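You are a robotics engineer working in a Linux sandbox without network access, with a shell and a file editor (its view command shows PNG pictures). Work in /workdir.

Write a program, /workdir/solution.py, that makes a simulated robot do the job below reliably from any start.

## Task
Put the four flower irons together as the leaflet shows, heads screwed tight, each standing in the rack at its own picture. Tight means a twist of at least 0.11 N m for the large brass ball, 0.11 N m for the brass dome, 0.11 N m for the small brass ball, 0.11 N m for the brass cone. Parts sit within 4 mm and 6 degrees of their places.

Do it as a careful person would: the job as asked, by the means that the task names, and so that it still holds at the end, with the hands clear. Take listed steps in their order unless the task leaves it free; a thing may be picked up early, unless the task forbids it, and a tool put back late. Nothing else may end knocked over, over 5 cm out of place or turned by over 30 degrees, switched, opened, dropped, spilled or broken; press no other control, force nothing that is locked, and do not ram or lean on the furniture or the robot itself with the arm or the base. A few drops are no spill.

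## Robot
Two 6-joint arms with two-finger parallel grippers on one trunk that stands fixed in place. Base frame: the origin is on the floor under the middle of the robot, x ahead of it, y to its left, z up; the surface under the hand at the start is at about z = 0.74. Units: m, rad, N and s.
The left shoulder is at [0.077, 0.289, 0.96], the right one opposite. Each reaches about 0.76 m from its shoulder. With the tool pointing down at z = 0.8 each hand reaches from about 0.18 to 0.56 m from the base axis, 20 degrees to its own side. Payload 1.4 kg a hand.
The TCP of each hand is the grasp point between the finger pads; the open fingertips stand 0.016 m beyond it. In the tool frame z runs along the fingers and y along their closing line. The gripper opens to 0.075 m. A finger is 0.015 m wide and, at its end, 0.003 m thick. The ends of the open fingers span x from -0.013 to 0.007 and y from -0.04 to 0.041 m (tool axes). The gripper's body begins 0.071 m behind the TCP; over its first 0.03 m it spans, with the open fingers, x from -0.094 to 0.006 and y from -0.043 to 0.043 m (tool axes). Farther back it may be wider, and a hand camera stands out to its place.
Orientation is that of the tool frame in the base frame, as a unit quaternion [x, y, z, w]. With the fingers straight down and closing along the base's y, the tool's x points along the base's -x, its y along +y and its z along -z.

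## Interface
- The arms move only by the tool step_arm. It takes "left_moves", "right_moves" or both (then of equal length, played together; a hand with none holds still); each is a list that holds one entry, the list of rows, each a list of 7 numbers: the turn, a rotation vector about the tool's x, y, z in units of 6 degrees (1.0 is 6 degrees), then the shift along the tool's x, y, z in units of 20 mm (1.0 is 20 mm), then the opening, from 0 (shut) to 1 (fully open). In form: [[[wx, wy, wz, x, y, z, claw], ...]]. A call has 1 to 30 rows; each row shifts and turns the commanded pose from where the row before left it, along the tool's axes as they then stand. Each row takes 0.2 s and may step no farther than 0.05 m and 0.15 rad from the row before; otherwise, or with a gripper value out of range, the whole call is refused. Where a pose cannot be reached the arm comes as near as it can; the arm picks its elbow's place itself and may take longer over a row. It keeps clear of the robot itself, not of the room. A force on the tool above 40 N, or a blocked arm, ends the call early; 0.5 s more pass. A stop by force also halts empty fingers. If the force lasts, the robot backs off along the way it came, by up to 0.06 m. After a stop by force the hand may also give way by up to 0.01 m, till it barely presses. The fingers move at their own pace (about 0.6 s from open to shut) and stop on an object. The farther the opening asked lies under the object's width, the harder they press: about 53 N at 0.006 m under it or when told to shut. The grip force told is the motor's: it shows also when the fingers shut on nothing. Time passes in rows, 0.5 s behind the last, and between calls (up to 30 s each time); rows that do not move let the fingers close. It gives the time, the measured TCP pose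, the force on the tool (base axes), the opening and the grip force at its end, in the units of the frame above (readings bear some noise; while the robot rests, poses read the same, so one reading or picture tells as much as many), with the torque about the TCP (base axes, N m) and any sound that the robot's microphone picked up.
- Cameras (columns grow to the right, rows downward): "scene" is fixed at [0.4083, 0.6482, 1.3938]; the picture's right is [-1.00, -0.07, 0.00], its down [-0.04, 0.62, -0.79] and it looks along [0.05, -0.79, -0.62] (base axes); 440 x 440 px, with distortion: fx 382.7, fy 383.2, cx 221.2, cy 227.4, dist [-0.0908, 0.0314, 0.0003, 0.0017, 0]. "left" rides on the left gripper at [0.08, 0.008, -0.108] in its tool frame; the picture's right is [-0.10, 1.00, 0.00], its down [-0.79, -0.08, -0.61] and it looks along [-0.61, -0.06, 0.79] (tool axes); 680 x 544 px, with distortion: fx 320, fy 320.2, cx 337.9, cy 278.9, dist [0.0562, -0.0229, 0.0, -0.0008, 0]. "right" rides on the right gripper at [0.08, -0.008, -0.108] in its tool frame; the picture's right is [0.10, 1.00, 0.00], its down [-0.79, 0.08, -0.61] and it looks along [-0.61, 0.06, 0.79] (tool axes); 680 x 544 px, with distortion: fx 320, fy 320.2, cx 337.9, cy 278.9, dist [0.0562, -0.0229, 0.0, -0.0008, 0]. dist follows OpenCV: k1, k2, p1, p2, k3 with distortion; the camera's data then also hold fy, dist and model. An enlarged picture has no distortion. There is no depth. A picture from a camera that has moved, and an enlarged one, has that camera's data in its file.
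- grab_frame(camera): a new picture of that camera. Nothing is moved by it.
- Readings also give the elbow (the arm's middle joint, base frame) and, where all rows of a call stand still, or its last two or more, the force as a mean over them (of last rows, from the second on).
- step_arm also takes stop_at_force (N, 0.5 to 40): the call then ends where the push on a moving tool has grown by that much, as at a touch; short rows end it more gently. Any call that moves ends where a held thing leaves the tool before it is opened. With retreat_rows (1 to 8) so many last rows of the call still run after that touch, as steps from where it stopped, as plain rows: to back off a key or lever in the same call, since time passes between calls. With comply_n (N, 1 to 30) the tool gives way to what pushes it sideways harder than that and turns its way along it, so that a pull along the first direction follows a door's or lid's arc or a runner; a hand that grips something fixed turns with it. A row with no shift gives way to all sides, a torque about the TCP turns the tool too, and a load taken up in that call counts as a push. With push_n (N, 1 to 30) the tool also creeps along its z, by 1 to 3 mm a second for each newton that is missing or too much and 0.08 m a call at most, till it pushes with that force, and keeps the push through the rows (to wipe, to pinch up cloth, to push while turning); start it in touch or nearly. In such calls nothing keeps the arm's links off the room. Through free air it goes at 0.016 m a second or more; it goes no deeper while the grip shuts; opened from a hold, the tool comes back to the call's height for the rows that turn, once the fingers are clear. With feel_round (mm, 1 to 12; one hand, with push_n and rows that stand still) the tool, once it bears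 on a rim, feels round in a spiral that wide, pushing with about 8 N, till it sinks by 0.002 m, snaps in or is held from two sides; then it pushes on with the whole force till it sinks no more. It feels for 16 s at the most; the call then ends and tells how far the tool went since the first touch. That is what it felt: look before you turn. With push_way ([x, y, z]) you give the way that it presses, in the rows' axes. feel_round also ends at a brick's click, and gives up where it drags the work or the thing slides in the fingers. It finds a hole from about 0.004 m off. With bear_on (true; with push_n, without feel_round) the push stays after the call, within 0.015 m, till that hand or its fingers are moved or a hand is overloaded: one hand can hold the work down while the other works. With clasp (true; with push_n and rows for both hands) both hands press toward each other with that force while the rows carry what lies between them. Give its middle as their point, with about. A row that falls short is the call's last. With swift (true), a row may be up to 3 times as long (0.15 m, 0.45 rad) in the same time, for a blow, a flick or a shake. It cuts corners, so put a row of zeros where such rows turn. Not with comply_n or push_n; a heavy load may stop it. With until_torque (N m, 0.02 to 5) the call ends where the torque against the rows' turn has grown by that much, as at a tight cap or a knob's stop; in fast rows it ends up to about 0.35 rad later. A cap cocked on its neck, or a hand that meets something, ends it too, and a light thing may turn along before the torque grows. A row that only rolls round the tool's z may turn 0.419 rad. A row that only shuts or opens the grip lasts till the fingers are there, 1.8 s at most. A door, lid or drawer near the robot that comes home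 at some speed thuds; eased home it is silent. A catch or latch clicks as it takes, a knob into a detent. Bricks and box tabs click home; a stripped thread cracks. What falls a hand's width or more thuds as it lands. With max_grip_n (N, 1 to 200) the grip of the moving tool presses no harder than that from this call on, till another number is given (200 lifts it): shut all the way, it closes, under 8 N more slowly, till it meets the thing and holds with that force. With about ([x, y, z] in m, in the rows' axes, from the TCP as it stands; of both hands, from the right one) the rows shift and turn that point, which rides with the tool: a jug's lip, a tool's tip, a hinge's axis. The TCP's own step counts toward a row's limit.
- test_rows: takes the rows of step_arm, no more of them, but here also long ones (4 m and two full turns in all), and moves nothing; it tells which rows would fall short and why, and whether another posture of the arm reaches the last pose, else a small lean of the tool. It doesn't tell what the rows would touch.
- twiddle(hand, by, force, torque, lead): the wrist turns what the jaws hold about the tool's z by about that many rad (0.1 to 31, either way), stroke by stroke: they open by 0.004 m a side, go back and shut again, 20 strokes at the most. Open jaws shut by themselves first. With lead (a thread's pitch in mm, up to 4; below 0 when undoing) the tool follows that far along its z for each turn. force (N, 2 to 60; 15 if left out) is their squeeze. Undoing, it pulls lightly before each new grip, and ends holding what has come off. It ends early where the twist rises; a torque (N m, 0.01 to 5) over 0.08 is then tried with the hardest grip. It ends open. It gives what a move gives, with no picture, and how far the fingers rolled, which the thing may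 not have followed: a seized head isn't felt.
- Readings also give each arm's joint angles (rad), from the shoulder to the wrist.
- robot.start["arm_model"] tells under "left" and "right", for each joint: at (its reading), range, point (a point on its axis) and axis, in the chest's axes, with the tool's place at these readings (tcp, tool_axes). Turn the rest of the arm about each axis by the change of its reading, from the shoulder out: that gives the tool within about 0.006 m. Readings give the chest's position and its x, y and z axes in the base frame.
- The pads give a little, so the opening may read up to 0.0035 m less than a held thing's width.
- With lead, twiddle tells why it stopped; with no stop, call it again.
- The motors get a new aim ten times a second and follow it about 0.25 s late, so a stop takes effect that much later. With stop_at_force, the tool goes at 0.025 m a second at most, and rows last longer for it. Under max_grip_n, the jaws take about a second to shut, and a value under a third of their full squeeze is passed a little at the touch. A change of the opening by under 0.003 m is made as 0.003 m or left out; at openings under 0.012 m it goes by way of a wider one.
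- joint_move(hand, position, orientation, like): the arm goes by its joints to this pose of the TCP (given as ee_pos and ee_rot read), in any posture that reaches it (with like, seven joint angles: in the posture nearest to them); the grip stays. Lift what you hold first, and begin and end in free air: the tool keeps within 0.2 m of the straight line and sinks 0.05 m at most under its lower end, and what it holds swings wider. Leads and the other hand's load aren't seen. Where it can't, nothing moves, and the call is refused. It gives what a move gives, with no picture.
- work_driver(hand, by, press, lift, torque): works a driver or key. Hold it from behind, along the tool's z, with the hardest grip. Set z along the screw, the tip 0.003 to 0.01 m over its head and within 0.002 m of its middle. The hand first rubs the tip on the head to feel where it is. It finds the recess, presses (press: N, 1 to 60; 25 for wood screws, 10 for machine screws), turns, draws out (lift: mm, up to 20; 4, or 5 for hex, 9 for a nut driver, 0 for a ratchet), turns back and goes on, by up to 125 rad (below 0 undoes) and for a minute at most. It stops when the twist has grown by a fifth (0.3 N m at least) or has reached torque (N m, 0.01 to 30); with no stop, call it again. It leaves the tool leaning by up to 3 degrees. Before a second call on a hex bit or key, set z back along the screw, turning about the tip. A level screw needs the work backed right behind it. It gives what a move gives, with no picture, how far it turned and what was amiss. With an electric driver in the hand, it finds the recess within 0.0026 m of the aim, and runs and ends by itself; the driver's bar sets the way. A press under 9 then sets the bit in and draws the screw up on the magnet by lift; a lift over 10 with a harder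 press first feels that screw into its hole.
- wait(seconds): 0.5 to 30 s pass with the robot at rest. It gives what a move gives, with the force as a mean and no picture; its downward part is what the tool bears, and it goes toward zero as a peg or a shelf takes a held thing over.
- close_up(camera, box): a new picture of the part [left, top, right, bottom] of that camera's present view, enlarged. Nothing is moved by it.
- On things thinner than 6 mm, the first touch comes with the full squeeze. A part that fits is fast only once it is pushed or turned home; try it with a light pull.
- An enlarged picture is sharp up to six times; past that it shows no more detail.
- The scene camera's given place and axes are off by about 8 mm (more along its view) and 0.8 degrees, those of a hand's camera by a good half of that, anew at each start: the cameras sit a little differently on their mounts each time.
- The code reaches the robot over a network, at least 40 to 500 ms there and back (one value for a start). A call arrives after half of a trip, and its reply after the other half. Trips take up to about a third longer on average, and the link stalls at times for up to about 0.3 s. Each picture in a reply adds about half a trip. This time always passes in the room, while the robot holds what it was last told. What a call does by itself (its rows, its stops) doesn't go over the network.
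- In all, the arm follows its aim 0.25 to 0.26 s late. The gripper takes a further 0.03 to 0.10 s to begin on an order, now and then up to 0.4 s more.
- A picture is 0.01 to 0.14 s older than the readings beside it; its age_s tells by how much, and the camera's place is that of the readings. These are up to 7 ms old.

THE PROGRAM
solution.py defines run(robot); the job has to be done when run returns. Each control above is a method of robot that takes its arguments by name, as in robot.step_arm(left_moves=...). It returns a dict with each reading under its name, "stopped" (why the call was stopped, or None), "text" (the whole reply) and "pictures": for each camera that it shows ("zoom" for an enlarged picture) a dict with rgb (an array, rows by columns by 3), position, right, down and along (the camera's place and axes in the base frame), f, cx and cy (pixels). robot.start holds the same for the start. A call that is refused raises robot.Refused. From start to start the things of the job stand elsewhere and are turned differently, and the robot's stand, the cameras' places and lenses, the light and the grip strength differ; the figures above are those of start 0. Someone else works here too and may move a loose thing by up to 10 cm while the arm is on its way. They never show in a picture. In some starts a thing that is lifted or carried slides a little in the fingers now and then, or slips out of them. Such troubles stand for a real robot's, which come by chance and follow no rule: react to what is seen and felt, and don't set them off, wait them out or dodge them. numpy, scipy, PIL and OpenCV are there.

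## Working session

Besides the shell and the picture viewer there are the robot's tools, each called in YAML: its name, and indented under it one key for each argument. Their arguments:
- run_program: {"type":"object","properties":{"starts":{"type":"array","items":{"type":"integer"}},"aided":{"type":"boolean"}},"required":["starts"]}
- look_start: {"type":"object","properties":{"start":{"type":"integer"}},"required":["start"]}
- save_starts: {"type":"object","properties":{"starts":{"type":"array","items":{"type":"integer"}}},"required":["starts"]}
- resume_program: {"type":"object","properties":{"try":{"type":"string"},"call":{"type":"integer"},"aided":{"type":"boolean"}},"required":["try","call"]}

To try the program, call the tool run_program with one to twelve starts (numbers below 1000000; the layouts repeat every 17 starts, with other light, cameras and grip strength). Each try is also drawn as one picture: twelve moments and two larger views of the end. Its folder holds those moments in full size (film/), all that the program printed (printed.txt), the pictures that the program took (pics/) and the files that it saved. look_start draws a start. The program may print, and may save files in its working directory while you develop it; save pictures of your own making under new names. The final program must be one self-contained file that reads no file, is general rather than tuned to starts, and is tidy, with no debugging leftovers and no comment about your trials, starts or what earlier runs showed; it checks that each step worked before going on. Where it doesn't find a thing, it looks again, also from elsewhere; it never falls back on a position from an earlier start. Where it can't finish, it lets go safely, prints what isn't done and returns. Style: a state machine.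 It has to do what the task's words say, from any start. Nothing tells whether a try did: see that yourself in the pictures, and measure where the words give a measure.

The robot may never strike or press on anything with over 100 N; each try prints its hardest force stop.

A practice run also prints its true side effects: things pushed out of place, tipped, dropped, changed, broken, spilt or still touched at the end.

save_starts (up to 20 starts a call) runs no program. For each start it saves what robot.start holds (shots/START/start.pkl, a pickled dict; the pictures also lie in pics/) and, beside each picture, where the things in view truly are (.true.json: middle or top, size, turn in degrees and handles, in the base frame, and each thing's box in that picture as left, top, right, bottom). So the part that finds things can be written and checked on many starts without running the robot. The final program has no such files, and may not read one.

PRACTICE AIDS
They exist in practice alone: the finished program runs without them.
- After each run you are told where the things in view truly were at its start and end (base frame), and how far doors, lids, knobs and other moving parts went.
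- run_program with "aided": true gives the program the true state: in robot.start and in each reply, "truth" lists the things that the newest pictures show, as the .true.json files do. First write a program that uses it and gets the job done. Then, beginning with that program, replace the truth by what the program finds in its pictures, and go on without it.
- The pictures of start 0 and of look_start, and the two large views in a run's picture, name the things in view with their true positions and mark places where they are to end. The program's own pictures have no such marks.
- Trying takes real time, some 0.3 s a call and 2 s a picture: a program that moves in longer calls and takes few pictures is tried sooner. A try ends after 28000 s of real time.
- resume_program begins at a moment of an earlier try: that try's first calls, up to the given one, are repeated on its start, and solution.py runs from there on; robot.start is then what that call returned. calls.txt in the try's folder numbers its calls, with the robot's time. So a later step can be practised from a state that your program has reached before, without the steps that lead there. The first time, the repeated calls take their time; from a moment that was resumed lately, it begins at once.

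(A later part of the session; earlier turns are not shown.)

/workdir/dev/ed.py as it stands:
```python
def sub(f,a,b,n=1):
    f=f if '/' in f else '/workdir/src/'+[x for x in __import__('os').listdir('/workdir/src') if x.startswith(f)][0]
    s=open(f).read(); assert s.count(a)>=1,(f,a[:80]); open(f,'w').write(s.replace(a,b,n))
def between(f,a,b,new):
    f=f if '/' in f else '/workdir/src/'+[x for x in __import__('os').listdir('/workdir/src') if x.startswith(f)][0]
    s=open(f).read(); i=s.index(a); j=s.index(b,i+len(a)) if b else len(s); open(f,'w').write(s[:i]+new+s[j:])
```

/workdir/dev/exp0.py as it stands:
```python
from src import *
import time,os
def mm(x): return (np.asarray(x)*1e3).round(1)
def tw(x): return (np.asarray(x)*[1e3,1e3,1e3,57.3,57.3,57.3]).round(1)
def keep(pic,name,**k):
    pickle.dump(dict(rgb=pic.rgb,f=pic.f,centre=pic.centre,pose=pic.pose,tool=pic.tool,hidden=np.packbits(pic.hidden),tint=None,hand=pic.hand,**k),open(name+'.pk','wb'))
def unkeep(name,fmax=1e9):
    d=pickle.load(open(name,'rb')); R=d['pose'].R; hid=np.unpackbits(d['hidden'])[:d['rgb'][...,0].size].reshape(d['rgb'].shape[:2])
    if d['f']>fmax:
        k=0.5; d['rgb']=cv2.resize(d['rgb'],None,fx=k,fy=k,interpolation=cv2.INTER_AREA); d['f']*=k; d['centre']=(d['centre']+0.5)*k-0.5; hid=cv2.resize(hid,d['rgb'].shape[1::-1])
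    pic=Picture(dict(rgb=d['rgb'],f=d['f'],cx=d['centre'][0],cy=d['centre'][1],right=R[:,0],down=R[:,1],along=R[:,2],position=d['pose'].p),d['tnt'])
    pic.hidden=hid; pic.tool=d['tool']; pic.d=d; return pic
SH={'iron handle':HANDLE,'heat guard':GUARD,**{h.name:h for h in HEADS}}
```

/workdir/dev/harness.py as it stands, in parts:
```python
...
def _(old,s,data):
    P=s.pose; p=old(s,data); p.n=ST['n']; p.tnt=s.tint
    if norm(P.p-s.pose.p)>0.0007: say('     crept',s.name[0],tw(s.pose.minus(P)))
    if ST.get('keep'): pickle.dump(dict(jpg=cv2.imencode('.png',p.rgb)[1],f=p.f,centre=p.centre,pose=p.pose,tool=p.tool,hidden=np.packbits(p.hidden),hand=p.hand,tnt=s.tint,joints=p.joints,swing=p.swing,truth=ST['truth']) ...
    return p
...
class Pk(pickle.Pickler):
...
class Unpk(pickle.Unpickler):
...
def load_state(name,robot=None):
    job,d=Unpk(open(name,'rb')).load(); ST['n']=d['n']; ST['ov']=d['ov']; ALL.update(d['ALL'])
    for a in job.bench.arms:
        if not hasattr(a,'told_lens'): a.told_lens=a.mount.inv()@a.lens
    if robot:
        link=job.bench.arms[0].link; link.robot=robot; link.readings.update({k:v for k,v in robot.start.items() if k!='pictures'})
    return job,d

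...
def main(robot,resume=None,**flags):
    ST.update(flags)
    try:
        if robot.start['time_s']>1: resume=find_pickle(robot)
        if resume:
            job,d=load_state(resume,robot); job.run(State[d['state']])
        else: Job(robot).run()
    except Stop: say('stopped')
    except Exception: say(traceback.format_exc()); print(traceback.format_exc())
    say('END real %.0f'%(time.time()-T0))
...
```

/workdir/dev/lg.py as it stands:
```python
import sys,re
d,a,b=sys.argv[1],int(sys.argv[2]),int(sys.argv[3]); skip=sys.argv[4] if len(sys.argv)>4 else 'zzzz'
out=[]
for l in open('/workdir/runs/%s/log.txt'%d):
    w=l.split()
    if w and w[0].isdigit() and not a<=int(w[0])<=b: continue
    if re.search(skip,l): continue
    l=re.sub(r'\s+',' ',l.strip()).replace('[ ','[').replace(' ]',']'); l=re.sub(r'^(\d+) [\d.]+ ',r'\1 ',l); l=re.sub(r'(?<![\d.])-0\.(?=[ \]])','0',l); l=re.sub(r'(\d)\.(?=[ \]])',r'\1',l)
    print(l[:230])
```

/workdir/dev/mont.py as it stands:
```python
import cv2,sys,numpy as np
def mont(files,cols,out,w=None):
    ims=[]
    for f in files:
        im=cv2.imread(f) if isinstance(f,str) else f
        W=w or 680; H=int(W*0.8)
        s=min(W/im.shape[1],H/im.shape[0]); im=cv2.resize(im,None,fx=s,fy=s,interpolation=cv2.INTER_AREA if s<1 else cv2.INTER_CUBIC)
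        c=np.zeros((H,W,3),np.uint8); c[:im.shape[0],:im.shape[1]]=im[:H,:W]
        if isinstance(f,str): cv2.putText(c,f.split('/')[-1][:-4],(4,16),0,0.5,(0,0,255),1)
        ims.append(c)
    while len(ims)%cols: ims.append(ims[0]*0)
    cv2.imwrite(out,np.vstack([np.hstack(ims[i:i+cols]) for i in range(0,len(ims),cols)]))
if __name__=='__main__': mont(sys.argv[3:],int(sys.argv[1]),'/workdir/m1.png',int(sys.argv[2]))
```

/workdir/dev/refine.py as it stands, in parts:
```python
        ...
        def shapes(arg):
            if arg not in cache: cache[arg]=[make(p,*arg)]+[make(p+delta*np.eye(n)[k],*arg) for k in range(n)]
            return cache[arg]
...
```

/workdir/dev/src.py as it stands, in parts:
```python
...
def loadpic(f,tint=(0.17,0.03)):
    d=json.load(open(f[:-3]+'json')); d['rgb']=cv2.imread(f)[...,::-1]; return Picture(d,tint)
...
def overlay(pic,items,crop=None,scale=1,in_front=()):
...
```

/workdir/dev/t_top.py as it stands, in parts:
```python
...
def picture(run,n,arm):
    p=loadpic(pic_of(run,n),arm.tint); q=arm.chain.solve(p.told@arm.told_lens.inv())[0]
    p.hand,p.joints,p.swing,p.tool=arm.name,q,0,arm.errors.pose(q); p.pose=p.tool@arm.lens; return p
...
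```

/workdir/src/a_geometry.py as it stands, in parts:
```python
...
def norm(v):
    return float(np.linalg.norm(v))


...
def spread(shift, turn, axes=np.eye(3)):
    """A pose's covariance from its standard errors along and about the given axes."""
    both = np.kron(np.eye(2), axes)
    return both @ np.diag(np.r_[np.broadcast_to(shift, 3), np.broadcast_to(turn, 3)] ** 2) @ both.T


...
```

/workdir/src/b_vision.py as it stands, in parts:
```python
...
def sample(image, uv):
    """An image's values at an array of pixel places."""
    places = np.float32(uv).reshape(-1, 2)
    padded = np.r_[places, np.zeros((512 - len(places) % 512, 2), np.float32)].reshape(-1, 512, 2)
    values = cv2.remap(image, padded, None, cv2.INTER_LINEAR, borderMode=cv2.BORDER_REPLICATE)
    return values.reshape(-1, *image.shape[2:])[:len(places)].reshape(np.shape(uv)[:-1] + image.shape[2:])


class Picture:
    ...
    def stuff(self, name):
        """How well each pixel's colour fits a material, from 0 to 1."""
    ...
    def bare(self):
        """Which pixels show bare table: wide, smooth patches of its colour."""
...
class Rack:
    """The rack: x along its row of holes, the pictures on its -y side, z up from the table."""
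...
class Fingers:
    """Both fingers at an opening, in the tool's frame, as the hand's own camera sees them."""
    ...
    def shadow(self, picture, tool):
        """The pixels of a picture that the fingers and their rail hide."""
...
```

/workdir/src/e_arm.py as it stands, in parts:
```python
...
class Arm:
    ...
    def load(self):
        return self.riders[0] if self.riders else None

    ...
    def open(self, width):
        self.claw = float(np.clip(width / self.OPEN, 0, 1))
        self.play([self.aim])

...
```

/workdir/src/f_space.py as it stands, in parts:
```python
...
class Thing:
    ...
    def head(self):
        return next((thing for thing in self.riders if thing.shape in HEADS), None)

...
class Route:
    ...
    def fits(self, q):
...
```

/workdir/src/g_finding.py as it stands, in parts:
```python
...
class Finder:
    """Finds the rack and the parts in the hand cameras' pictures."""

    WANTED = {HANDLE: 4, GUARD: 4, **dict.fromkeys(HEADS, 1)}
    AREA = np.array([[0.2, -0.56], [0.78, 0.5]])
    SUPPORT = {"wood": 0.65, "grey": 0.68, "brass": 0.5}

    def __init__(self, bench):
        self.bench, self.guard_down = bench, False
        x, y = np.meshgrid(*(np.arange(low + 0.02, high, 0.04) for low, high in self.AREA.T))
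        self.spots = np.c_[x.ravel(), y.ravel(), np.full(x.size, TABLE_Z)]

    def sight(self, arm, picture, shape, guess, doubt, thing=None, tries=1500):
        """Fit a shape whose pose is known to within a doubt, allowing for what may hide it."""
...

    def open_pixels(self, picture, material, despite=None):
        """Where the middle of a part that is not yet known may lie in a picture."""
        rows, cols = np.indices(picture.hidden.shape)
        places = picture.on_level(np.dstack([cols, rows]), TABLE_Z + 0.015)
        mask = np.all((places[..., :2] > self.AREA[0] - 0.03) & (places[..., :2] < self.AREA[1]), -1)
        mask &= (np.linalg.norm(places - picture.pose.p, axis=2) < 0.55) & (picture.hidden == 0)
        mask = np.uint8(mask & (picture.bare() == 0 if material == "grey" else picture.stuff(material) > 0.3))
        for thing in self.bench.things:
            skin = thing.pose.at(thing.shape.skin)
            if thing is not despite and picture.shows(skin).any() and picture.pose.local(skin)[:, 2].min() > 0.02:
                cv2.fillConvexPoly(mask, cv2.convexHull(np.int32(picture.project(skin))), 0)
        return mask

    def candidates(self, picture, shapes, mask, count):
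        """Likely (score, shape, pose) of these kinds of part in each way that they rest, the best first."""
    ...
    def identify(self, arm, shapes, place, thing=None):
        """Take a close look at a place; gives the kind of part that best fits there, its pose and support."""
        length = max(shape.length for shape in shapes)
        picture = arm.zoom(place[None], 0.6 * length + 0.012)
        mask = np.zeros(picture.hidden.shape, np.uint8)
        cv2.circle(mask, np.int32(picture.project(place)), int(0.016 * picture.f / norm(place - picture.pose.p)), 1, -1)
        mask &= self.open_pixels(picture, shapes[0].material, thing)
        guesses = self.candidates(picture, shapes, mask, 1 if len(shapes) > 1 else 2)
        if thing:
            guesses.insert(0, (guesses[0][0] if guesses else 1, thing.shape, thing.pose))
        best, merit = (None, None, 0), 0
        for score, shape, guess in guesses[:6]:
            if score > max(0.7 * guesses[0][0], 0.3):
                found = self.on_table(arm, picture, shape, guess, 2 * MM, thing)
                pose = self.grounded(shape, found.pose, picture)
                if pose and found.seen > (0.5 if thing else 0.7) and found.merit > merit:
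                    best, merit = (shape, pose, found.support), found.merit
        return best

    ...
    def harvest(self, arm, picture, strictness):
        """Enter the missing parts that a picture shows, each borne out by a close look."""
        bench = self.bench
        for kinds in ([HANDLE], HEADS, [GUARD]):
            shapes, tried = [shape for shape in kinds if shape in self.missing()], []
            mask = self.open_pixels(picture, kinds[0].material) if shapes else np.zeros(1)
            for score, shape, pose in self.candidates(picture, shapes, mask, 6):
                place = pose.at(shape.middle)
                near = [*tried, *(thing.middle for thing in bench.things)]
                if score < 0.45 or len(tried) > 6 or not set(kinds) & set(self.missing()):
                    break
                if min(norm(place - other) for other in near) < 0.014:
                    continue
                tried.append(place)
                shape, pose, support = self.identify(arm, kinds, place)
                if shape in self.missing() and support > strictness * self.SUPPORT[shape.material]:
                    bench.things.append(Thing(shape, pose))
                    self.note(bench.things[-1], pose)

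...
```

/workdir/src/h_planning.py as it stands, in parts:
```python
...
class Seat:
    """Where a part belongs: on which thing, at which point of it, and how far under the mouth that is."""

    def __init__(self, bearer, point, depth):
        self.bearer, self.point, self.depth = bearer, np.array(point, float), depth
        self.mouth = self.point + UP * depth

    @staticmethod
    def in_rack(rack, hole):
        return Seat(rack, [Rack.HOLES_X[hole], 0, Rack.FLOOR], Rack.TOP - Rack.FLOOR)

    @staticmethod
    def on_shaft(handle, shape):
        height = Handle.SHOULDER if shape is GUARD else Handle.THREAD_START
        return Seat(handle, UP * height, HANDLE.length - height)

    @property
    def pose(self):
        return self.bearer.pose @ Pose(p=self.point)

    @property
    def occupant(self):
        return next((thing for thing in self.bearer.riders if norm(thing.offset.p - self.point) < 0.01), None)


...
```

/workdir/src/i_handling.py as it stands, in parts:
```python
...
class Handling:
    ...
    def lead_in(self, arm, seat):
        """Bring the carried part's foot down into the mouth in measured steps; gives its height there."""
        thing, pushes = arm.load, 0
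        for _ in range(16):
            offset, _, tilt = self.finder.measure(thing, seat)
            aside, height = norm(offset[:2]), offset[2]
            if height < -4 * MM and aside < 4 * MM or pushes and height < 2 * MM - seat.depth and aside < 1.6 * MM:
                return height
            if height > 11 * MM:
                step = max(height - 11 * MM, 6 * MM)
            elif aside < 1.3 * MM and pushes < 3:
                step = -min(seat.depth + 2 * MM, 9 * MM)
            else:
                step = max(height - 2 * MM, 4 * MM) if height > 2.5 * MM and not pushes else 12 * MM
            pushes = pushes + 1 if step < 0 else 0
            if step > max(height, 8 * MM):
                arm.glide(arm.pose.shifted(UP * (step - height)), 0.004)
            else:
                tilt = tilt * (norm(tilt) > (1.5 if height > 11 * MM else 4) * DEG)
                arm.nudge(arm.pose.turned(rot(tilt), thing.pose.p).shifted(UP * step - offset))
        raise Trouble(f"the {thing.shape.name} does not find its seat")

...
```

View /workdir/m1.png

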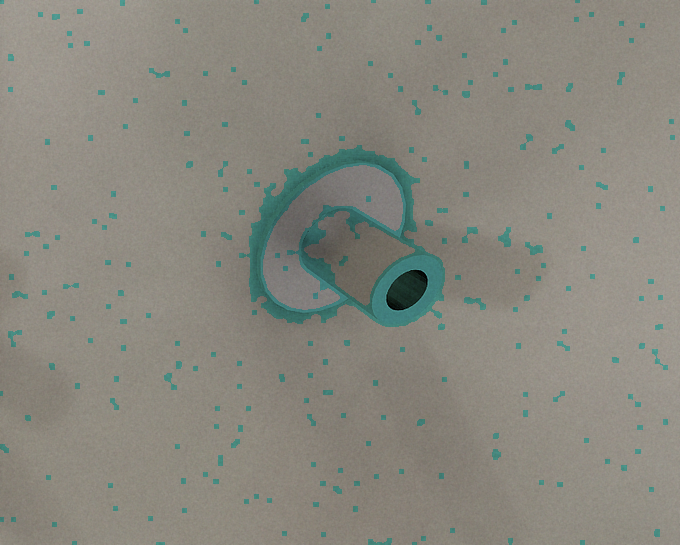

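```bash
cd /workdir; python3 - <<'E'
import sys; sys.path.insert(0,'dev')
from ed import *
sub('g','def open_pixels(self, picture, material, despite=None):','def open_pixels(self, picture, despite=None):')
sub('g','''        mask &= (np.linalg.norm(places - picture.pose.p, axis=2) < 0.55) & (picture.hidden == 0)
        mask = np.uint8(mask & (picture.bare() == 0 if material == "grey" else picture.stuff(material) > 0.3))
''','''        mask = np.uint8(mask & (np.linalg.norm(places - picture.pose.p, axis=2) < 0.55) & (picture.hidden == 0))
''')
sub('g','mask &= self.open_pixels(picture, shapes[0].material, thing)','mask &= self.open_pixels(picture, thing) & (picture.stuff(shapes[0].material) > 0.3)')
sub('g','''            mask = self.open_pixels(picture, kinds[0].material) if shapes else np.zeros(1)
            for score, shape, pose in self.candidates(picture, shapes, mask, 6):''','''            if not shapes:
                continue
            coloured = picture.bare() == 0 if GUARD in kinds else picture.stuff(kinds[0].material) > 0.3
            for score, shape, pose in self.candidates(picture, shapes, self.open_pixels(picture) & coloured, 6):''')
sub('g','"grey": 0.68','"grey": 0.74')
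E
python3 dev/lg.py 027_start0 627 641 'sweep' | cut -c1-150; python3 dev/lg.py 027_start3 405 498 'sweep . . to \[2[89]' | cut -c1-190 | grep -v "^4[6-9][0-9] \(fit\|> check\)"
```

```text
627 plan setting the large brass ball on left cost 6.1 large brass ball mid [427.8 -182.4 761.5] tilt 74 head -161 tool [421.2 -181.6 771.4] tilt 20 a
627 STATE pick | setting the large brass ball on | real 1037
627 > approach
629 > find_again
630 fit#620 l large brass ball sup 0.66 seen 1.00 [-1.8 3.4 -0.7 -3.3 4 -6.7]
630 fit#621 l large brass ball sup 0.64 seen 1.00 [0 0.3 2.5 -0.9 3.3 -0.5]
630 fit#622 l large brass ball sup 0.40 seen 1.00 [0.5 0.8 2.2 6.6 -0.7 0]
630 fit#623 l large brass ball sup 0.48 seen 1.00 [-1.8 -2.8 -8.1 0.7 6.9 0]
630 > grasp
631 glide l want [4.4 -0.7 -33.5 2.3 -4.6 -4.5] miss [1.3 0.7 -1.4 0.2 0 -0.3] F [4.6 -8.6 -0.7]
632 nudge l want [1.3 0.7 -1.4 0.2 0 -0.3] got [0.1 -0.5 -0.4 0.2 -0.1 -0.5] F [0.5 -1.6 0.9]
633 nudge l want [1.1 1.2 -1 0.1 0.1 0.2] got [0 -0.1 -0.1 0.1 -0.1 -0.2] F [0.4 -0.9 1.5]
634 nudge l want [1.1 1.3 -0.9 0 0.2 0.4] got [0 0.1 -0.3 -0.1 0 0.2] F [-1.6 1.2 2.3]
635 nudge l want [1.1 1.2 -0.6 0.1 0.1 0.2] got [-0.3 -0.6 -0.3 0.1 0.3 -0.1] F [-3.3 5.9 2.1]
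635 settle l [1.3 0.7 -1.4 0.2 0 -0.3] -> [1.4 1.8 -0.3 0 -0.2 0.3] F [-3.3 5.9 2.1] T [0 -0.01 0.01] w 45.5
636 shut l 30 got 26.6 F [1.2 -4.7 2.1] T [0.08 -0.03 0.02] w 31.0
636 > lift
637 glide l want [0 0 22 0 0 0] miss [1.2 -0.8 5.6 -0.3 -0.4 -0.1] F [-0.3 -1.3 -3]
638 nudge l want [1.2 -0.8 5.6 -0.3 -0.4 -0.1] got [0.7 -1.5 6.8 -0.4 -0.3 -0.3] F [0.8 -1.4 -1.5]
638 settle l [1.2 -0.8 5.6 -0.3 -0.4 -0.1] -> [0.5 0.6 -1.2 0 -0.1 0.2] F [0.8 -1.4 -1.5] T [-0.04 -0.01 0.06] w 31.0
639 fit#624 l large brass ball sup 0.54 seen 0.84 [0.3 -0.4 -3.3 0.1 0.8 0.5]
639 fit#625 l large brass ball sup 0.56 seen 0.84 [0.2 -0.6 -3.8 0.2 0.4 0.6]
639 in hand foot [24.5 -0.9 25.7] slant 59.8 side 0.8
639 STATE place | setting the large brass ball on | real 1055
639 leaving left cost 0.2 large brass ball mid [426.6 -180.7 781.2] tilt 69 head -168 tool [582.6 91.7 924.1] tilt 60 az -19 place None
639 > mount
641 fit#626 l large brass ball sup 0.00 seen 0.00 [0 0 0 0 0 0]
641 fit#627 l large brass ball sup 0.00 seen 0.00 [0 0 0 0 0 0]
641 TROUBLE the large brass ball is not seen in the fingers [('place', 155), ('mount', 96), ('in_hand', 287)]
641 STATE recover | setting the large brass ball on | real 1063
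641 stopped
641 END real 1063
405 fit#301 r guard sup 0.97 seen 0.94 [-0.3 0.3 1.3 -0.1 0 0]
405 fit#302 r handle sup 0.90 seen 0.37 [-0.3 0 0.8 -0.2 0.2 0]
405 MEASURE [-0.6 -0.1 -39.1] sd [0.1 0.1 0.1] tilt [0.1 -0.1] true mid-axis [0 0] z 869.0 tilt 0 base tilt 0
405 STATE choose | guard for the brass cone | real 633
407 sweep r 1 to [292.1 -359.5 989.9] miss [-2.2 -0.5 0.2 0.2 -0.3 -0.2]
407 plan setting the large brass ball on right cost 3.3 large brass ball mid [466 -71.6 754.1] tilt 72 head -27 tool [468 -72.7 761.1] tilt 28 az -27 place None
407 STATE pick | setting the large brass ball on | real 637
407 > approach
409 sweep r 2 to [460.7 -64.6 797.8] miss [-3.2 -2.7 -3.8 -0.2 -0.1 -0.2]
409 > find_again
410 fit#303 r large brass ball sup 0.66 seen 1.00 [-1.1 1.1 -0.1 0.1 -0.4 -0.8]
410 fit#304 r large brass ball sup 0.68 seen 1.00 [3.1 -2 -4.2 0.6 -1.3 -3.6]
410 fit#305 r large brass ball sup 0.50 seen 1.00 [5.6 -2.4 -4.4 -1.3 -2.6 -0.3]
410 > grasp
411 glide r want [6.1 -6.9 -36.7 -0.3 -0.4 -1] miss [-0.3 -3.2 -0.7 0 0 -0.1] F [-0.8 -0.2 1.2]
412 nudge r want [-0.3 -3.2 -0.7 0 0 -0.1] got [-0.3 -3.5 -2.7 0 0 0] F [1.3 0.9 -0.8]
413 nudge r want [0 0.3 2 -0.1 -0.1 -0.1] got [-1.8 -1.1 0.1 -0.2 0.4 -0.4] F [-0.7 0 -0.8]
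414 nudge r want [1.8 1.4 1.9 0.1 -0.4 0.3] got [2.2 0.3 3.1 0 -0.8 0.2] F [3.1 2.6 -1.1]
415 nudge r want [-0.4 1.1 -1.2 0.1 0.4 0.1] got [0.3 1.7 0.8 0.3 0.3 0.2] F [-3.9 -2.6 1.1]
415 settle r [-0.3 -3.2 -0.7 0 0 -0.1] -> [-0.7 -0.6 -2 -0.2 0.1 -0.1] F [-3.9 -2.6 1.1] T [-0.01 -0.03 -0.02] w 45.4
416 shut r 30 got 26.0 F [-0.1 0 -0.6] T [0.03 -0.03 -0.02] w 30.9
416 > lift
417 glide r want [0 0 22 0 0 0] miss [-1.1 -1 -1.2 0 0 -0.2] F [6.3 4.3 -2.8]
417 settle r [-1.1 -1 -1.2 0 0 -0.2] -> [-1.1 -1 -1.2 0 0 -0.2] F [6.3 4.3 -2.8] T [0 0.01 0.03] w 30.9
418 fit#306 r large brass ball sup 0.74 seen 0.79 [0.4 0.1 0.6 0.2 0.5 0.2]
418 fit#307 r large brass ball sup 0.74 seen 0.79 [0.3 0.1 0.6 0.2 0.5 0.2]
418 in hand foot [26.8 0.2 2.4] slant 100.5 side 0.2
418 STATE place | setting the large brass ball on | real 647
418 leaving right cost 1.4 large brass ball mid [465.7 -69.1 776.7] tilt 73 head -27 tool [544.2 86.5 915.9] tilt 100 az 8 place None
418 > mount
420 sweep r 2 to [543.4 91.3 945] miss [0.9 -4.8 -5.5 -0.2 0.5 -0.6]
421 fit#308 r large brass ball sup 0.46 seen 0.81 [-0.7 0 0.1 0 -0.1 0]
421 fit#309 r large brass ball sup 0.49 seen 0.79 [-0.6 0 0.1 0 0 0]
421 in hand foot [26.6 0.3 1.8] slant 100.3 side 0.2
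421 > watch
422 sweep l 1 to [463.8 188.4 969.8] miss [-0.1 -2.5 0.5 -0.2 -0.3 -0.4]
422 > lead_in
423 fit#310 r large brass ball sup 0.81 seen 0.78 [1.3 -0.3 0.4 0.1 -0.1 0]
423 fit#311 r large brass ball sup 0.82 seen 0.78 [1.3 -0.3 0.4 0.2 -0.1 0]
423 in hand foot [26.5 -0.1 3.1] slant 100.2 side 0.1
423 fit#312 r handle sup 0.94 seen 0.06 [-0.9 -0.3 0.1 0 -0.1 0]
424 fit#313 l large brass ball sup 0.53 seen 0.60 [1.1 -0.7 0.2 0.2 -0.6 0]
424 fit#314 l handle sup 0.89 seen 0.27 [0.6 -2 -0.2 -0.1 0.5 0]
424 MEASURE [0.4 5.1 27.9] sd [0.1 0.1 0.1] tilt [-0.5 1] true mid-axis [0 5] z 940.0 tilt 1 base tilt 0
425 nudge r want [-0.4 -5.1 -11 0 0 0] got [0.3 -7.9 -8.2 0.1 -0.1 -0.5] F [1.7 2.6 -0.2]
426 fit#315 r large brass ball sup 0.85 seen 0.78 [0.4 0.2 0 0.1 0 0]
426 fit#316 r large brass ball sup 0.86 seen 0.78 [0.4 0.2 0 0.1 0 0]
426 in hand foot [26.6 0 3.5] slant 100.2 side 0.0
426 fit#317 r handle sup 1.00 seen 0.05 [-1.7 -0.4 -0.5 0 -0.1 0]
427 fit#318 l large brass ball sup 0.75 seen 0.62 [0.7 -1.1 0.2 0.3 -0.6 0]
427 fit#319 l handle sup 0.90 seen 0.26 [0.6 -2.2 -0.3 0 0.3 0]
427 MEASURE [1 -2.8 19.7] sd [0.1 0.1 0.1] tilt [-0.7 1.2] true mid-axis [1 -3] z 932.0 tilt 1 base tilt 0
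428 nudge r want [-1 2.8 -11 0 0 0] got [0.1 1.2 -12.7 -0.3 0.2 -0.1] F [0.9 -0.3 -0.8]
429 fit#320 r large brass ball sup 0.79 seen 0.77 [0 0 0.1 0 -0.1 0]
429 fit#321 r large brass ball sup 0.79 seen 0.77 [0 0 0.1 0 -0.1 0]
429 in hand foot [26.4 -0.1 3.6] slant 100.1 side 0.1
429 fit#322 r handle sup 0.88 seen 0.14 [-0.6 1.1 1.6 0.2 1 0]
430 fit#323 l large brass ball sup 0.57 seen 0.64 [1.3 -1.3 0.2 0.4 -0.5 0]
430 fit#324 l handle sup 0.94 seen 0.27 [0.5 -1.4 0.8 0.3 0.3 0]
430 MEASURE [1.5 -2.1 6.5] sd [0.1 0.1 0.1] tilt [-0.5 1] true mid-axis [1 -2] z 920.0 tilt 1 base tilt 0
431 nudge r want [-1.5 2.1 -2 0 0 0] got [-1.4 2 -3 -0.1 0.1 0.1] F [-1.7 -1.9 0.1]
432 fit#325 r large brass ball sup 0.80 seen 0.75 [-0.3 -0.1 0 0.1 -0.1 0]
432 fit#326 r large brass ball sup 0.80 seen 0.75 [-0.3 -0.1 0 0.1 -0.2 0]
432 in hand foot [26.4 -0.1 3.3] slant 100.0 side 0.0
432 fit#327 r handle sup 0.79 seen 0.16 [-1.1 0.8 1.6 -0.1 1.2 0]
433 fit#328 l large brass ball sup 0.58 seen 0.61 [1.6 -1.3 0 0.6 -0.3 0]
433 fit#329 l handle sup 0.89 seen 0.26 [1 -2.7 -1.1 -0.2 0.1 0]
433 MEASURE [0.4 -0.4 4.3] sd [0.1 0.1 0.1] tilt [-0.5 0.9] true mid-axis [0 0] z 916.0 tilt 1 base tilt 0
434 nudge r want [-0.4 0.4 -7.8 0 0 0] got [-0.4 -0.1 -5.4 0.2 -0.1 0] F [-1.3 -2.4 0.9]
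435 fit#330 r large brass ball sup 0.63 seen 0.69 [-0.1 -0.1 -0.2 -0.2 0.9 0]
435 fit#331 r large brass ball sup 0.64 seen 0.69 [-0.1 -0.1 -0.2 -0.2 0.9 0]
435 in hand foot [26.5 -0.2 2.9] slant 101.0 side 0.1
435 fit#332 r handle sup 0.96 seen 0.15 [-1.6 0.8 1.7 1.1 0.4 0]
436 fit#333 l large brass ball sup 0.56 seen 0.58 [1.6 -0.9 0.4 0.7 -0.7 0]
436 fit#334 l handle sup 0.94 seen 0.19 [1 -2.7 -0.9 0.1 -0.3 0]
436 MEASURE [0.1 0.7 -1.9] sd [0.1 0.1 0.3] tilt [-0.5 0.4] true mid-axis [0 -1] z 911.0 tilt 0 base tilt 0
436 > release
439 glide r want [-33.9 -5 7.2 0 0 0] miss [-0.6 -0.1 2.6 0.3 -0.4 -0.1] F [1.9 2.9 -1.3]
440 fit#335 l large brass ball sup 0.53 seen 1.00 [1 -0.8 0.4 0.5 0 0]
440 fit#336 l handle sup 0.94 seen 0.19 [1.4 -2.1 -0.8 0 -0.1 0]
441 fit#337 r large brass ball sup 0.68 seen 0.91 [-0.7 0.6 0.2 0 0.3 0]
441 fit#338 r handle sup 1.00 seen 0.10 [-0.2 0.8 2.4 -0.3 -0.2 0]
441 MEASURE [0.6 -0.5 -2.7] sd [0.1 0.1 0.3] tilt [-0.2 0] true mid-axis [0 0] z 911.0 tilt 0 base tilt 0
441 STATE choose | setting the large brass ball on | real 685
443 sweep r 2 to [292 -359.9 989.5] miss [-2 -0.1 0.5 0.2 0.1 -0.2]
443 plan screwing the large brass ball tight right cost 2.7 handle mid [551.4 87.9 822] tilt 0 head 0 tool [541.9 81.7 816.6] tilt 70 az 33 place None
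443 STATE pick | screwing the large brass ball tight | real 691
443 > approach
445 sweep r 2 to [518.2 66.6 839.5] miss [0.8 -0.1 -1.2 0.3 -0.2 0.3]
445 > find_again
446 fit#339 r handle sup 0.94 seen 0.40 [2.1 -0.8 1 0.2 -0.1 0]
446 > grasp
447 glide r want [25.8 14.2 -22.9 0.3 -0.2 0.3] miss [1.6 -2.2 -1.8 -0.1 -0.1 -0.2] F [-2.5 -2.5 -0.1]
448 nudge r want [1.6 -2.2 -1.8 -0.1 -0.1 -0.2] got [1.1 -1.8 -3 -0.2 -0.2 -0.1] F [2.5 3.4 -1.6]
449 nudge r want [0.5 -0.4 1.2 0.1 0.1 -0.1] got [1.7 -1.8 -0.8 -0.2 0.3 -0.2] F [-2 -1.4 -0.1]
450 nudge r want [-1.2 1.5 2 0.3 -0.2 0.1] got [-0.5 1 1.3 0.4 -0.1 0.2] F [1.3 1.6 -0.3]
450 settle r [1.6 -2.2 -1.8 -0.1 -0.1 -0.2] -> [-0.7 0.4 0.7 -0.1 -0.1 0] F [1.3 1.6 -0.3] T [-0.06 0.02 -0.05] w 36.7
451 shut r 25 got 22.0 F [1.8 1.4 0.6] T [-0.06 0.02 0.09] w 21.8
451 > lift
452 glide r want [0 0 57.5 0 0 0] miss [-0.4 -2.4 2.4 -0.1 -0.3 -0.2] F [0.2 0.4 -2.9]
452 settle r [-0.4 -2.4 2.4 -0.1 -0.3 -0.2] -> [-0.4 -2.4 2.4 -0.1 -0.3 -0.2] F [0.2 0.4 -2.9] T [0.03 -0.03 -0.02] w 21.8
453 fit#340 r handle sup 0.89 seen 0.56 [-3.8 -3.9 -1.5 2.7 -2.7 0]
453 in hand foot [56.3 -0.2 31.7] slant 66.0 side -0.7
453 STATE screw | screwing the large brass ball tight | real 710
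453 > hold_up
454 sweep r 2 to [344.4 59.6 852] miss [-2.3 0.4 0.5 0.2 -0.1 0.1]
455 shut r 200 got 54.5 F [1.6 1.8 -3] T [-0.04 0.03 -0.03] w 21.4
456 fit#341 r handle sup 0.90 seen 0.45 [0.5 1.2 0.2 -1.3 0.5 -0.3]
456 in hand foot [56.3 -0.5 31.2] slant 67.3 side -0.1
458 sweep l 2 to [323.4 79.1 987.4] miss [1.2 -2.7 0.5 0.1 -0.6 0]
459 look#342 moved [6.6 -0.3 -1.4] true ([0.342, 0.077, 0.945], 11, 130.0) ([0.356, 0.067, 0.857], 11, -148.0) dist 89.7
461 TROUBLE the large brass ball is not seen on its iron [('screw', 144), ('run', 230), ('look', 167)]
461 STATE recover | screwing the large brass ball tight | real 733
461 > withdraw
463 glide l want [-3.1 1.7 24.7 0 0 0] miss [0.9 -1.4 1.4 -0.1 -0.3 -0.2] F [-0.2 0.4 -2.2]
464 shut r 40 got 35.2 F [0.9 -0.2 -1.4] T [-0.05 0.03 0.01] w 21.6
464 > withdraw
464 STATE inspect | screwing the large brass ball tight | real 740
465 sweep l 2 to [521.1 86.5 964.7] miss [1.6 1.3 0.5 -0.1 -0.4 0]
471 sweep l 1 to [475.7 -32.5 924.2] miss [-0.7 -2.8 0.1 -0.2 -0.1 -0.2]
473 STATE screw | screwing the large brass ball tight | real 761
473 > hold_up
475 sweep r 1 to [344 59.3 852.3] miss [-1.9 0.8 0.2 0.2 0 -0.1]
476 shut r 200 got 56.2 F [0.7 0.1 -3.3] T [0 -0.02 -0.04] w 21.4
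477 in hand foot [56.4 -0.6 31.4] slant 65.8 side -0.3
479 sweep l 2 to [318.4 72.6 987.6] miss [3.1 -0.7 -0.2 0.1 -0.6 0.1]
480 TROUBLE the large brass ball is not seen on its iron [('screw', 144), ('run', 228), ('look', 167)]
480 STATE recover | screwing the large brass ball tight | real 780
480 > withdraw
482 glide l want [-3.3 1.3 24.7 0 0 0] miss [0 -0.3 1.4 -0.3 -0.4 0] F [-5.3 6 -4.8]
483 shut r 40 got 35.2 F [0.2 0.6 -2.5] T [-0.08 -0.02 -0.01] w 21.6
483 > withdraw
483 STATE inspect | screwing the large brass ball tight | real 785
484 sweep l 1 to [506.1 49.5 971.9] miss [2.9 -0.7 -0.7 -0.2 -0.4 0.3]
491 STATE screw | screwing the large brass ball tight | real 799
491 > hold_up
493 sweep r 1 to [344 59.5 853.2] miss [-1.9 0.6 -0.6 0 0 -0.1]
494 shut r 200 got 56.1 F [1.1 0.9 -2.8] T [0.04 -0.06 0.02] w 21.4
495 in hand foot [56.8 -0.4 31.4] slant 65.8 side -0.2
497 sweep l 2 to [320.6 73.6 988.8] miss [0.2 -1.7 -1.2 0.1 -0.5 0.1]
498 TROUBLE the large brass ball is not seen on its iron [('screw', 144), ('run', 228), ('look', 167)]
498 STATE recover | screwing the large brass ball tight | real 814
498 stopped
498 END real 814
```

```bash
cd /workdir/runs; python3 ../dev/mont.py 4 480 027_start0/f0620.jpg 027_start0/f0624.jpg 027_start0/f0626.jpg 027_start3/f0308.jpg 027_start3/f0313.jpg 027_start3/f0330.jpg 027_start3/f0342.jpg 027_start3/f0343.jpg
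```

```text
(no output)
```

View /workdir/m1.png

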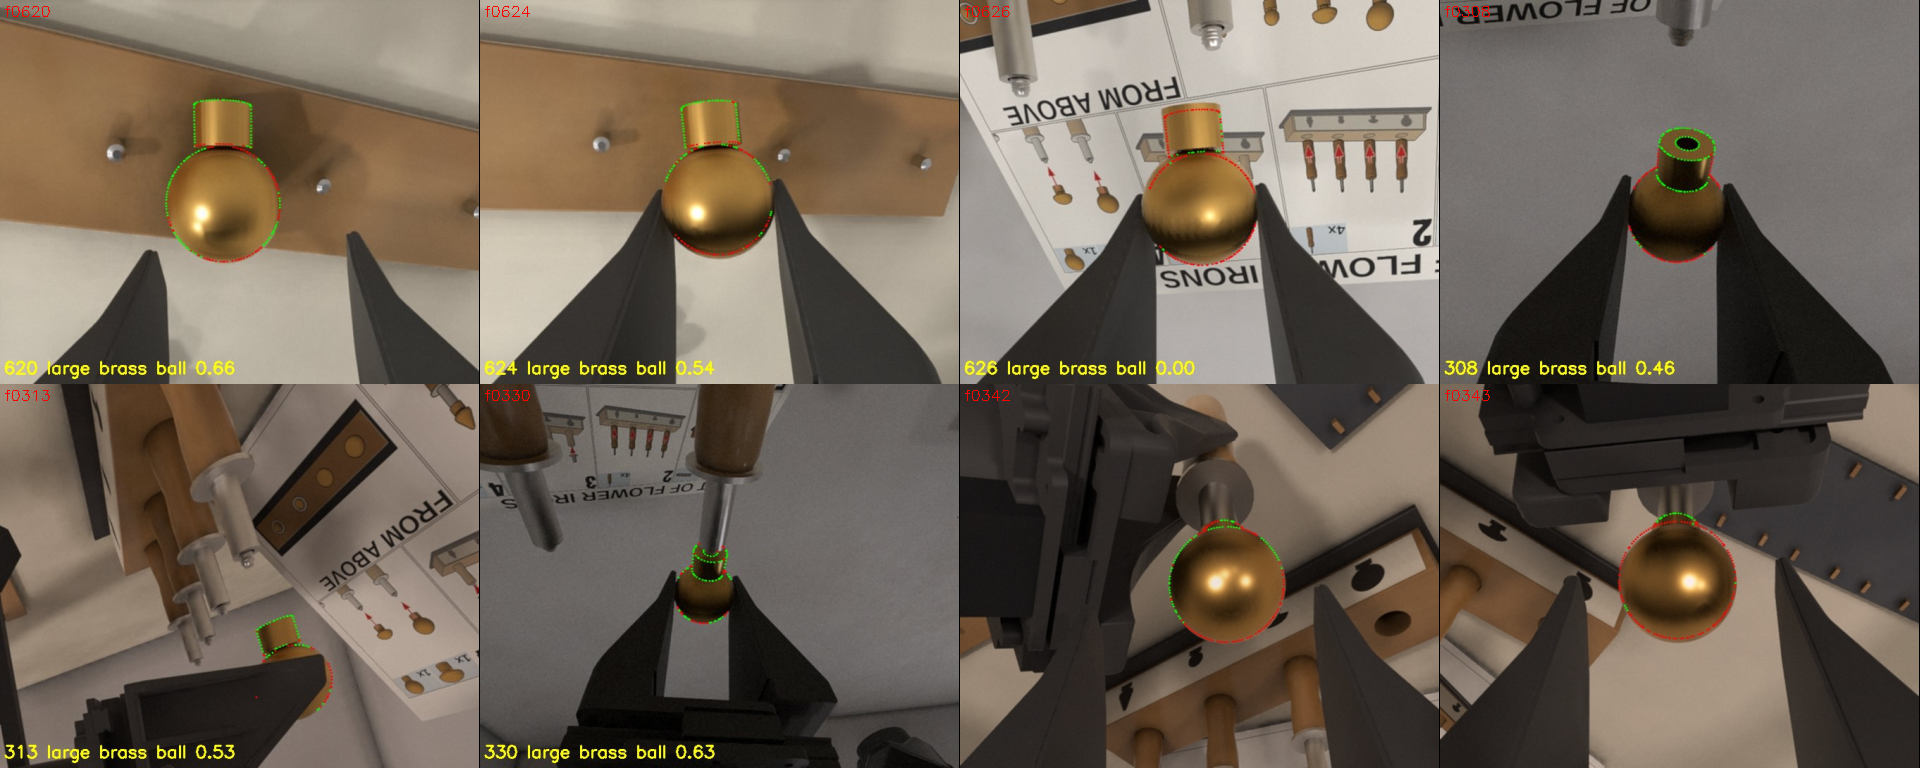

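```bash
cd /workdir; cat >> dev/harness.py <<'E'
_fit=src.fit
def _rec(shape,guess,cov,pictures,in_front=(),tries=1500):
    F=_fit(shape,guess,cov,pictures,in_front,tries); p=pictures[0]
    if ST.get('record') and hasattr(p,'tnt') and not isinstance(shape,Fingers):
        with open('fits.pkl','ab') as f: Pk(f).dump(dict(shape=shape,guess=guess,cov=cov,front=in_front,tries=tries,n=p.n,ov=ST['ov']+1,told=p.told,f=p.f,centre=p.centre,pose=p.pose,tool=p.tool,tint=p.tnt,width=p.wid,hand=p.hand,out=F.pose,support=F.support,step=ST['job'].step))
    return F
src.fit=_rec
def load_fits(run):
    out=[]
    with open('/workdir/runs/%s/fits.pkl'%run,'rb') as f:
        while True:
            try: out.append(Unpk(f).load())
            except EOFError: break
    idx={}
    for j in glob.glob('/workdir/runs/%s/pics/*.json'%run):
        d=json.load(open(j)); idx[(*d['position'],d['f'],d['cx'])]=j[:-4]+'png'
    for d in out: d['file']=idx.get((*d['told'].p,d['f'],d['centre'][0])); d['run']=run
    return out
def fit_picture(d):
    p=loadpic(d['file'],d['tint']); p.pose,p.tool=d['pose'],d['tool']; p.hidden|=Fingers(d['width']).shadow(p,p.tool); return p
E
sed -i "s/p.n=ST\['n'\]; p.tnt=s.tint$/p.n=ST['n']; p.tnt=s.tint; p.wid=s.width/; s/    ST.update(flags)/    ST.update(flags,record=True)/" dev/harness.py
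python3 - <<'E'
import sys; sys.path.insert(0,'dev')
from ed import *
between('b','        inner = sample(self.stuff(material), uv - 3','    def edges','''        stuff = self.stuff(material)
        if material != "brass":
            return sample(stuff, uv - 3 * normal) > 0.35
        inner = [sample(stuff, uv - depth * normal) for depth in (3, max(4, 0.006 * self.f), max(5, 0.012 * self.f))]
        return np.max(inner, 0) - sample(stuff, uv + 3 * normal) > 0.35

''')
E
cat > /tmp/t.py <<'E'
import sys; sys.path.insert(0,'/workdir/dev')
from t_top import *
ST['overlays']=False; out=[]
for run,pk,calls in(('027_start0','s0639_place.pkl',[(639,0),(641,0)]),('027_start3','s0418_place.pkl',[(421,1),(435,1)]),('027_start3','s0473_screw.pkl',[(459,0),(461,0),(480,0),(498,0)])):
    job,_=load_state('runs/%s/%s'%(run,pk)); B=job.bench; c=job.carrier
    for n,k in calls:
        arm=B.arms[k]; p=picture(run,n,arm); p.hidden|=Fingers(0.031 if arm is c else 0.052).shadow(p,p.tool)
        g=p.tool@c.load.offset if arm is c else c.load.head.pose
        F=src.fit(HEADS[0],g,spread(4*MM,1*DEG),[p],tries=3000); print(n,round(F.support,2),mm(F.pose.p-g.p))
        out.append(overlay(p,[(HEADS[0],F.pose)],30,2))
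for i,im in enumerate(out): cv2.imwrite('/tmp/o%02d.png'%i,im)
os.system('python3 dev/mont.py 4 480 '+' '.join('/tmp/o%02d.png'%i for i in range(len(out))))
E
python3 /tmp/t.py
```

```text
639 0.78 [2.4 1.6 4.1]
641 0.91 [-4.7  2.5 -1. ]
421 0.93 [-1.3 -0.4  0.5]
435 0.73 [-0.9 -0.3  1. ]
459 0.95 [ 3.9  3.6 -0.7]
461 0.98 [4.6 4.2 0.1]
480 0.95 [ 3.4  4.  -0.9]
498 0.95 [ 3.3  4.2 -0.4]
```

View /workdir/m1.png

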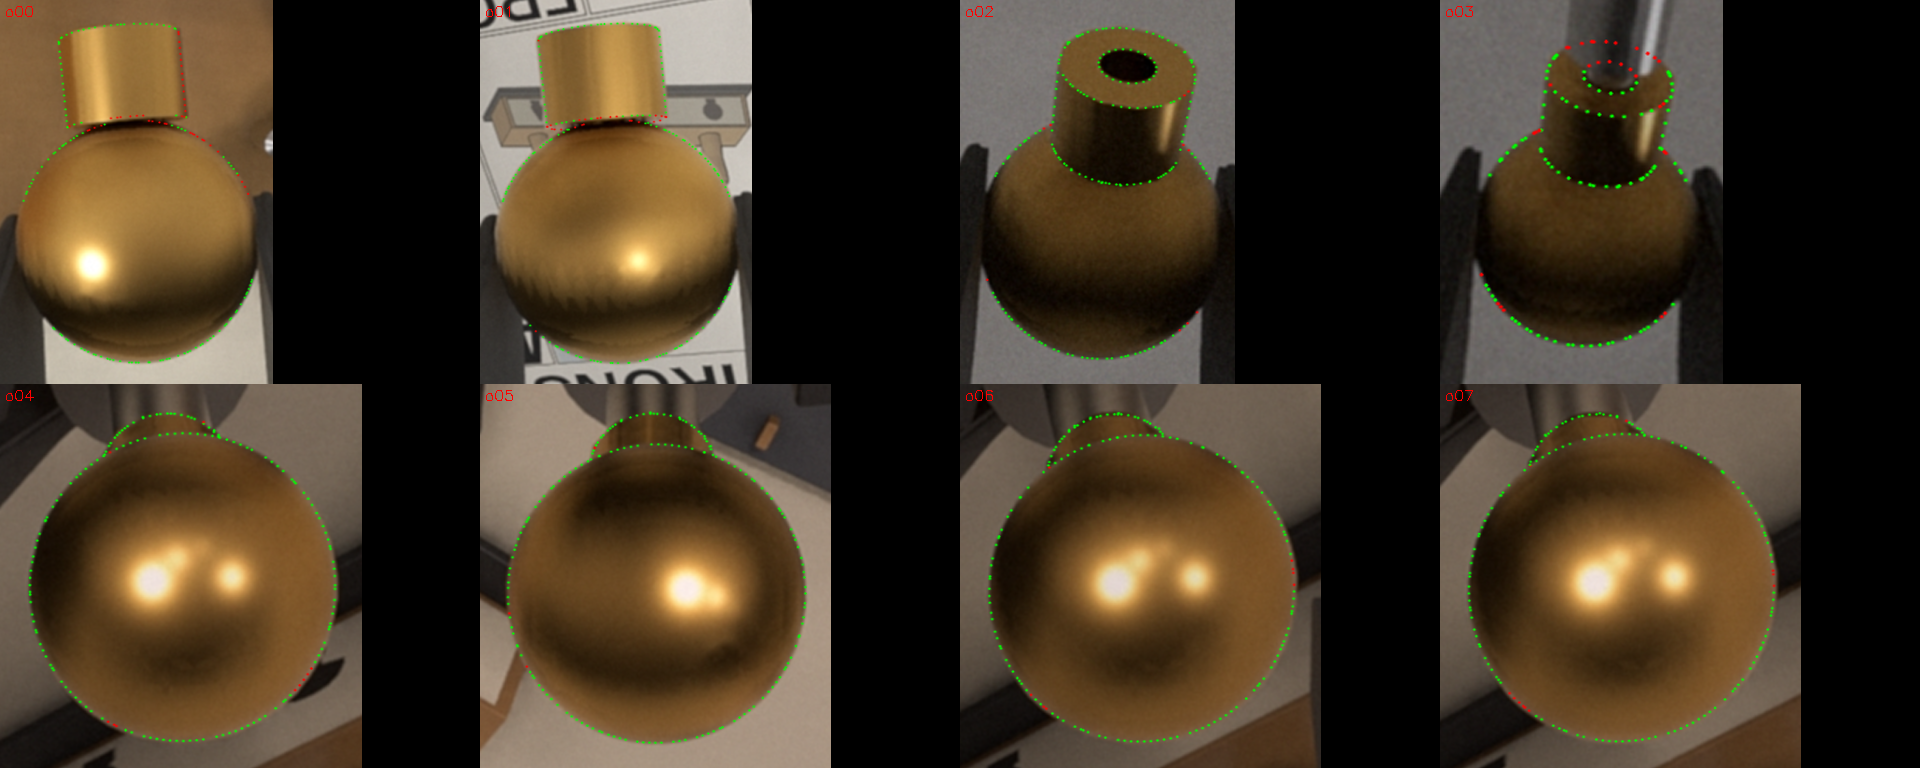

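```bash
cd /workdir; python3 - <<'E'
import sys; sys.path.insert(0,'dev')
from ed import *
between('i','            if height < -4 * MM and aside','            pushes = pushes + 1','''            if height < -5.5 * MM and aside < 4 * MM or pushes and height < 2 * MM - seat.depth and aside < 1.6 * MM:
                return height
            if height > 11 * MM:
                step = max(height - 11 * MM, 6 * MM)
            elif aside < (0.9 if pushes else 0.6) * seat.catch and pushes < 4:
                step = -min(seat.depth + 2 * MM, 10 * MM)
            else:
                step = max(height - 2 * MM, 3.5 * MM) if height > 0.8 * MM and not pushes else 12 * MM
''')
sub('h','''    """Where a part belongs: on which thing, at which point of it, and how far under the mouth that is."""

    def __init__(self, bearer, point, depth):
        self.bearer, self.point, self.depth = bearer, np.array(point, float), depth
''','''    """Where a part belongs: a point of a thing, its depth under the mouth, and from how far aside that catches."""

    def __init__(self, bearer, point, depth, catch):
        self.bearer, self.point, self.depth, self.catch = bearer, np.array(point, float), depth, catch
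''')
sub('h','Rack.TOP - Rack.FLOOR)','Rack.TOP - Rack.FLOOR, 3 * MM)')
sub('h','HANDLE.length - height)','HANDLE.length - height, 2.1 * MM)')
sub('/workdir/dev/harness.py',"    if robot:\n","    if job.planner and not hasattr(job.planner.seat,'catch'): job.planner.seat.catch=0.003\n    if robot:\n")
E
cat > solution.py <<'E'
import sys; sys.path.insert(0,'/workdir/dev')
from harness import *
def run(robot):
    N=[0]
    def stop(s,n):
        N[0]+=n=='recover'
        return N[0]>=3
    main(robot,stop=stop)
E
python3 -c "import solution"
```

```text
(no output)
```

resume_program:
  try: "027_start3"
  call: 453
  aided: true

```text
start 3: the program ran to its end; ended at 840 s after 0 calls; force stops 0; side effects: iron handle3 is still touched; picture: runs/028_start3/film.png
truly, at the start (base frame, m): iron rack middle [0.563, -0.016, 0.764], turned -86.0 degrees; iron handle middle [0.377, 0.276, 0.757], turned -76.0 degrees; heat guard middle [0.411, 0.02, 0.757], turned -171.0 degrees; iron handle middle [0.39, 0.223, 0.757], turned -76.0 degrees; heat guard middle [0.267, 0.128, 0.757], turned -63.0 degrees; iron handle middle [0.403, 0.173, 0.757], turned -76.0 degrees; heat guard middle [0.308, -0.354, 0.757], turned -25.0 degrees; iron handle middle [0.416, 0.119, 0.757], turned -76.0 degrees; heat guard middle [0.548, -0.217, 0.757], turned 147.0 degrees; large brass ball middle [0.471, -0.07, 0.754], turned 70.0 degrees; brass dome middle [0.318, -0.283, 0.755], turned -65.0 degrees; small brass ball middle [0.282, -0.177, 0.749], turned -158.0 degrees; brass cone middle [0.294, -0.04, 0.749], turned 43.0 degrees; handle rest middle [0.376, 0.193, 0.745], turned -76.0 degrees; peg board middle [0.418, -0.16, 0.748], turned -90.0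 degrees; stem sleeve middle [0.314, 0.4, 0.759], turned -90.0 degrees
truly, at the end (base frame, m): iron rack middle [0.563, -0.016, 0.764], turned -86.0 degrees; iron handle middle [0.569, -0.121, 0.822], turned -127.0 degrees; heat guard middle [0.558, 0.089, 0.923], turned -150.0 degrees; iron handle middle [0.565, -0.051, 0.822], turned -122.0 degrees; heat guard middle [0.566, -0.051, 0.869], turned -122.0 degrees; iron handle middle [0.56, 0.019, 0.822], turned -119.0 degrees; iron handle middle [0.557, 0.089, 0.875], turned -157.0 degrees; heat guard middle [0.56, 0.019, 0.869], turned -171.0 degrees; large brass ball middle [0.558, 0.088, 0.965], turned 122.0 degrees; brass dome middle [0.318, -0.283, 0.755], turned -65.0 degrees; small brass ball middle [0.282, -0.177, 0.749], turned -158.0 degrees; brass cone middle [0.294, -0.04, 0.749], turned 43.0 degrees; stem sleeve middle [0.314, 0.4, 0.759], turned -90.0 degrees; leaflet middle [0.783, 0.008, 0.873], turned -105.0 degrees; handle rest middle [0.376, 0.194, 0.745], turned -76.0 degrees; flower heart middle [0.314, 0.45, 0.756], turned -90.0 degrees
Traceback (most recent call last):
  File "/workdir/dev/harness.py", line 161, in main
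    if robot.start['time_s']>1: resume=find_pickle(robot)
                                       ~~~~~~~~~~~^^^^^^^
  File "/workdir/dev/harness.py", line 178, in find_pickle
    raise Exception('no pickle at %s'%t)
Exception: no pickle at 839.6
```

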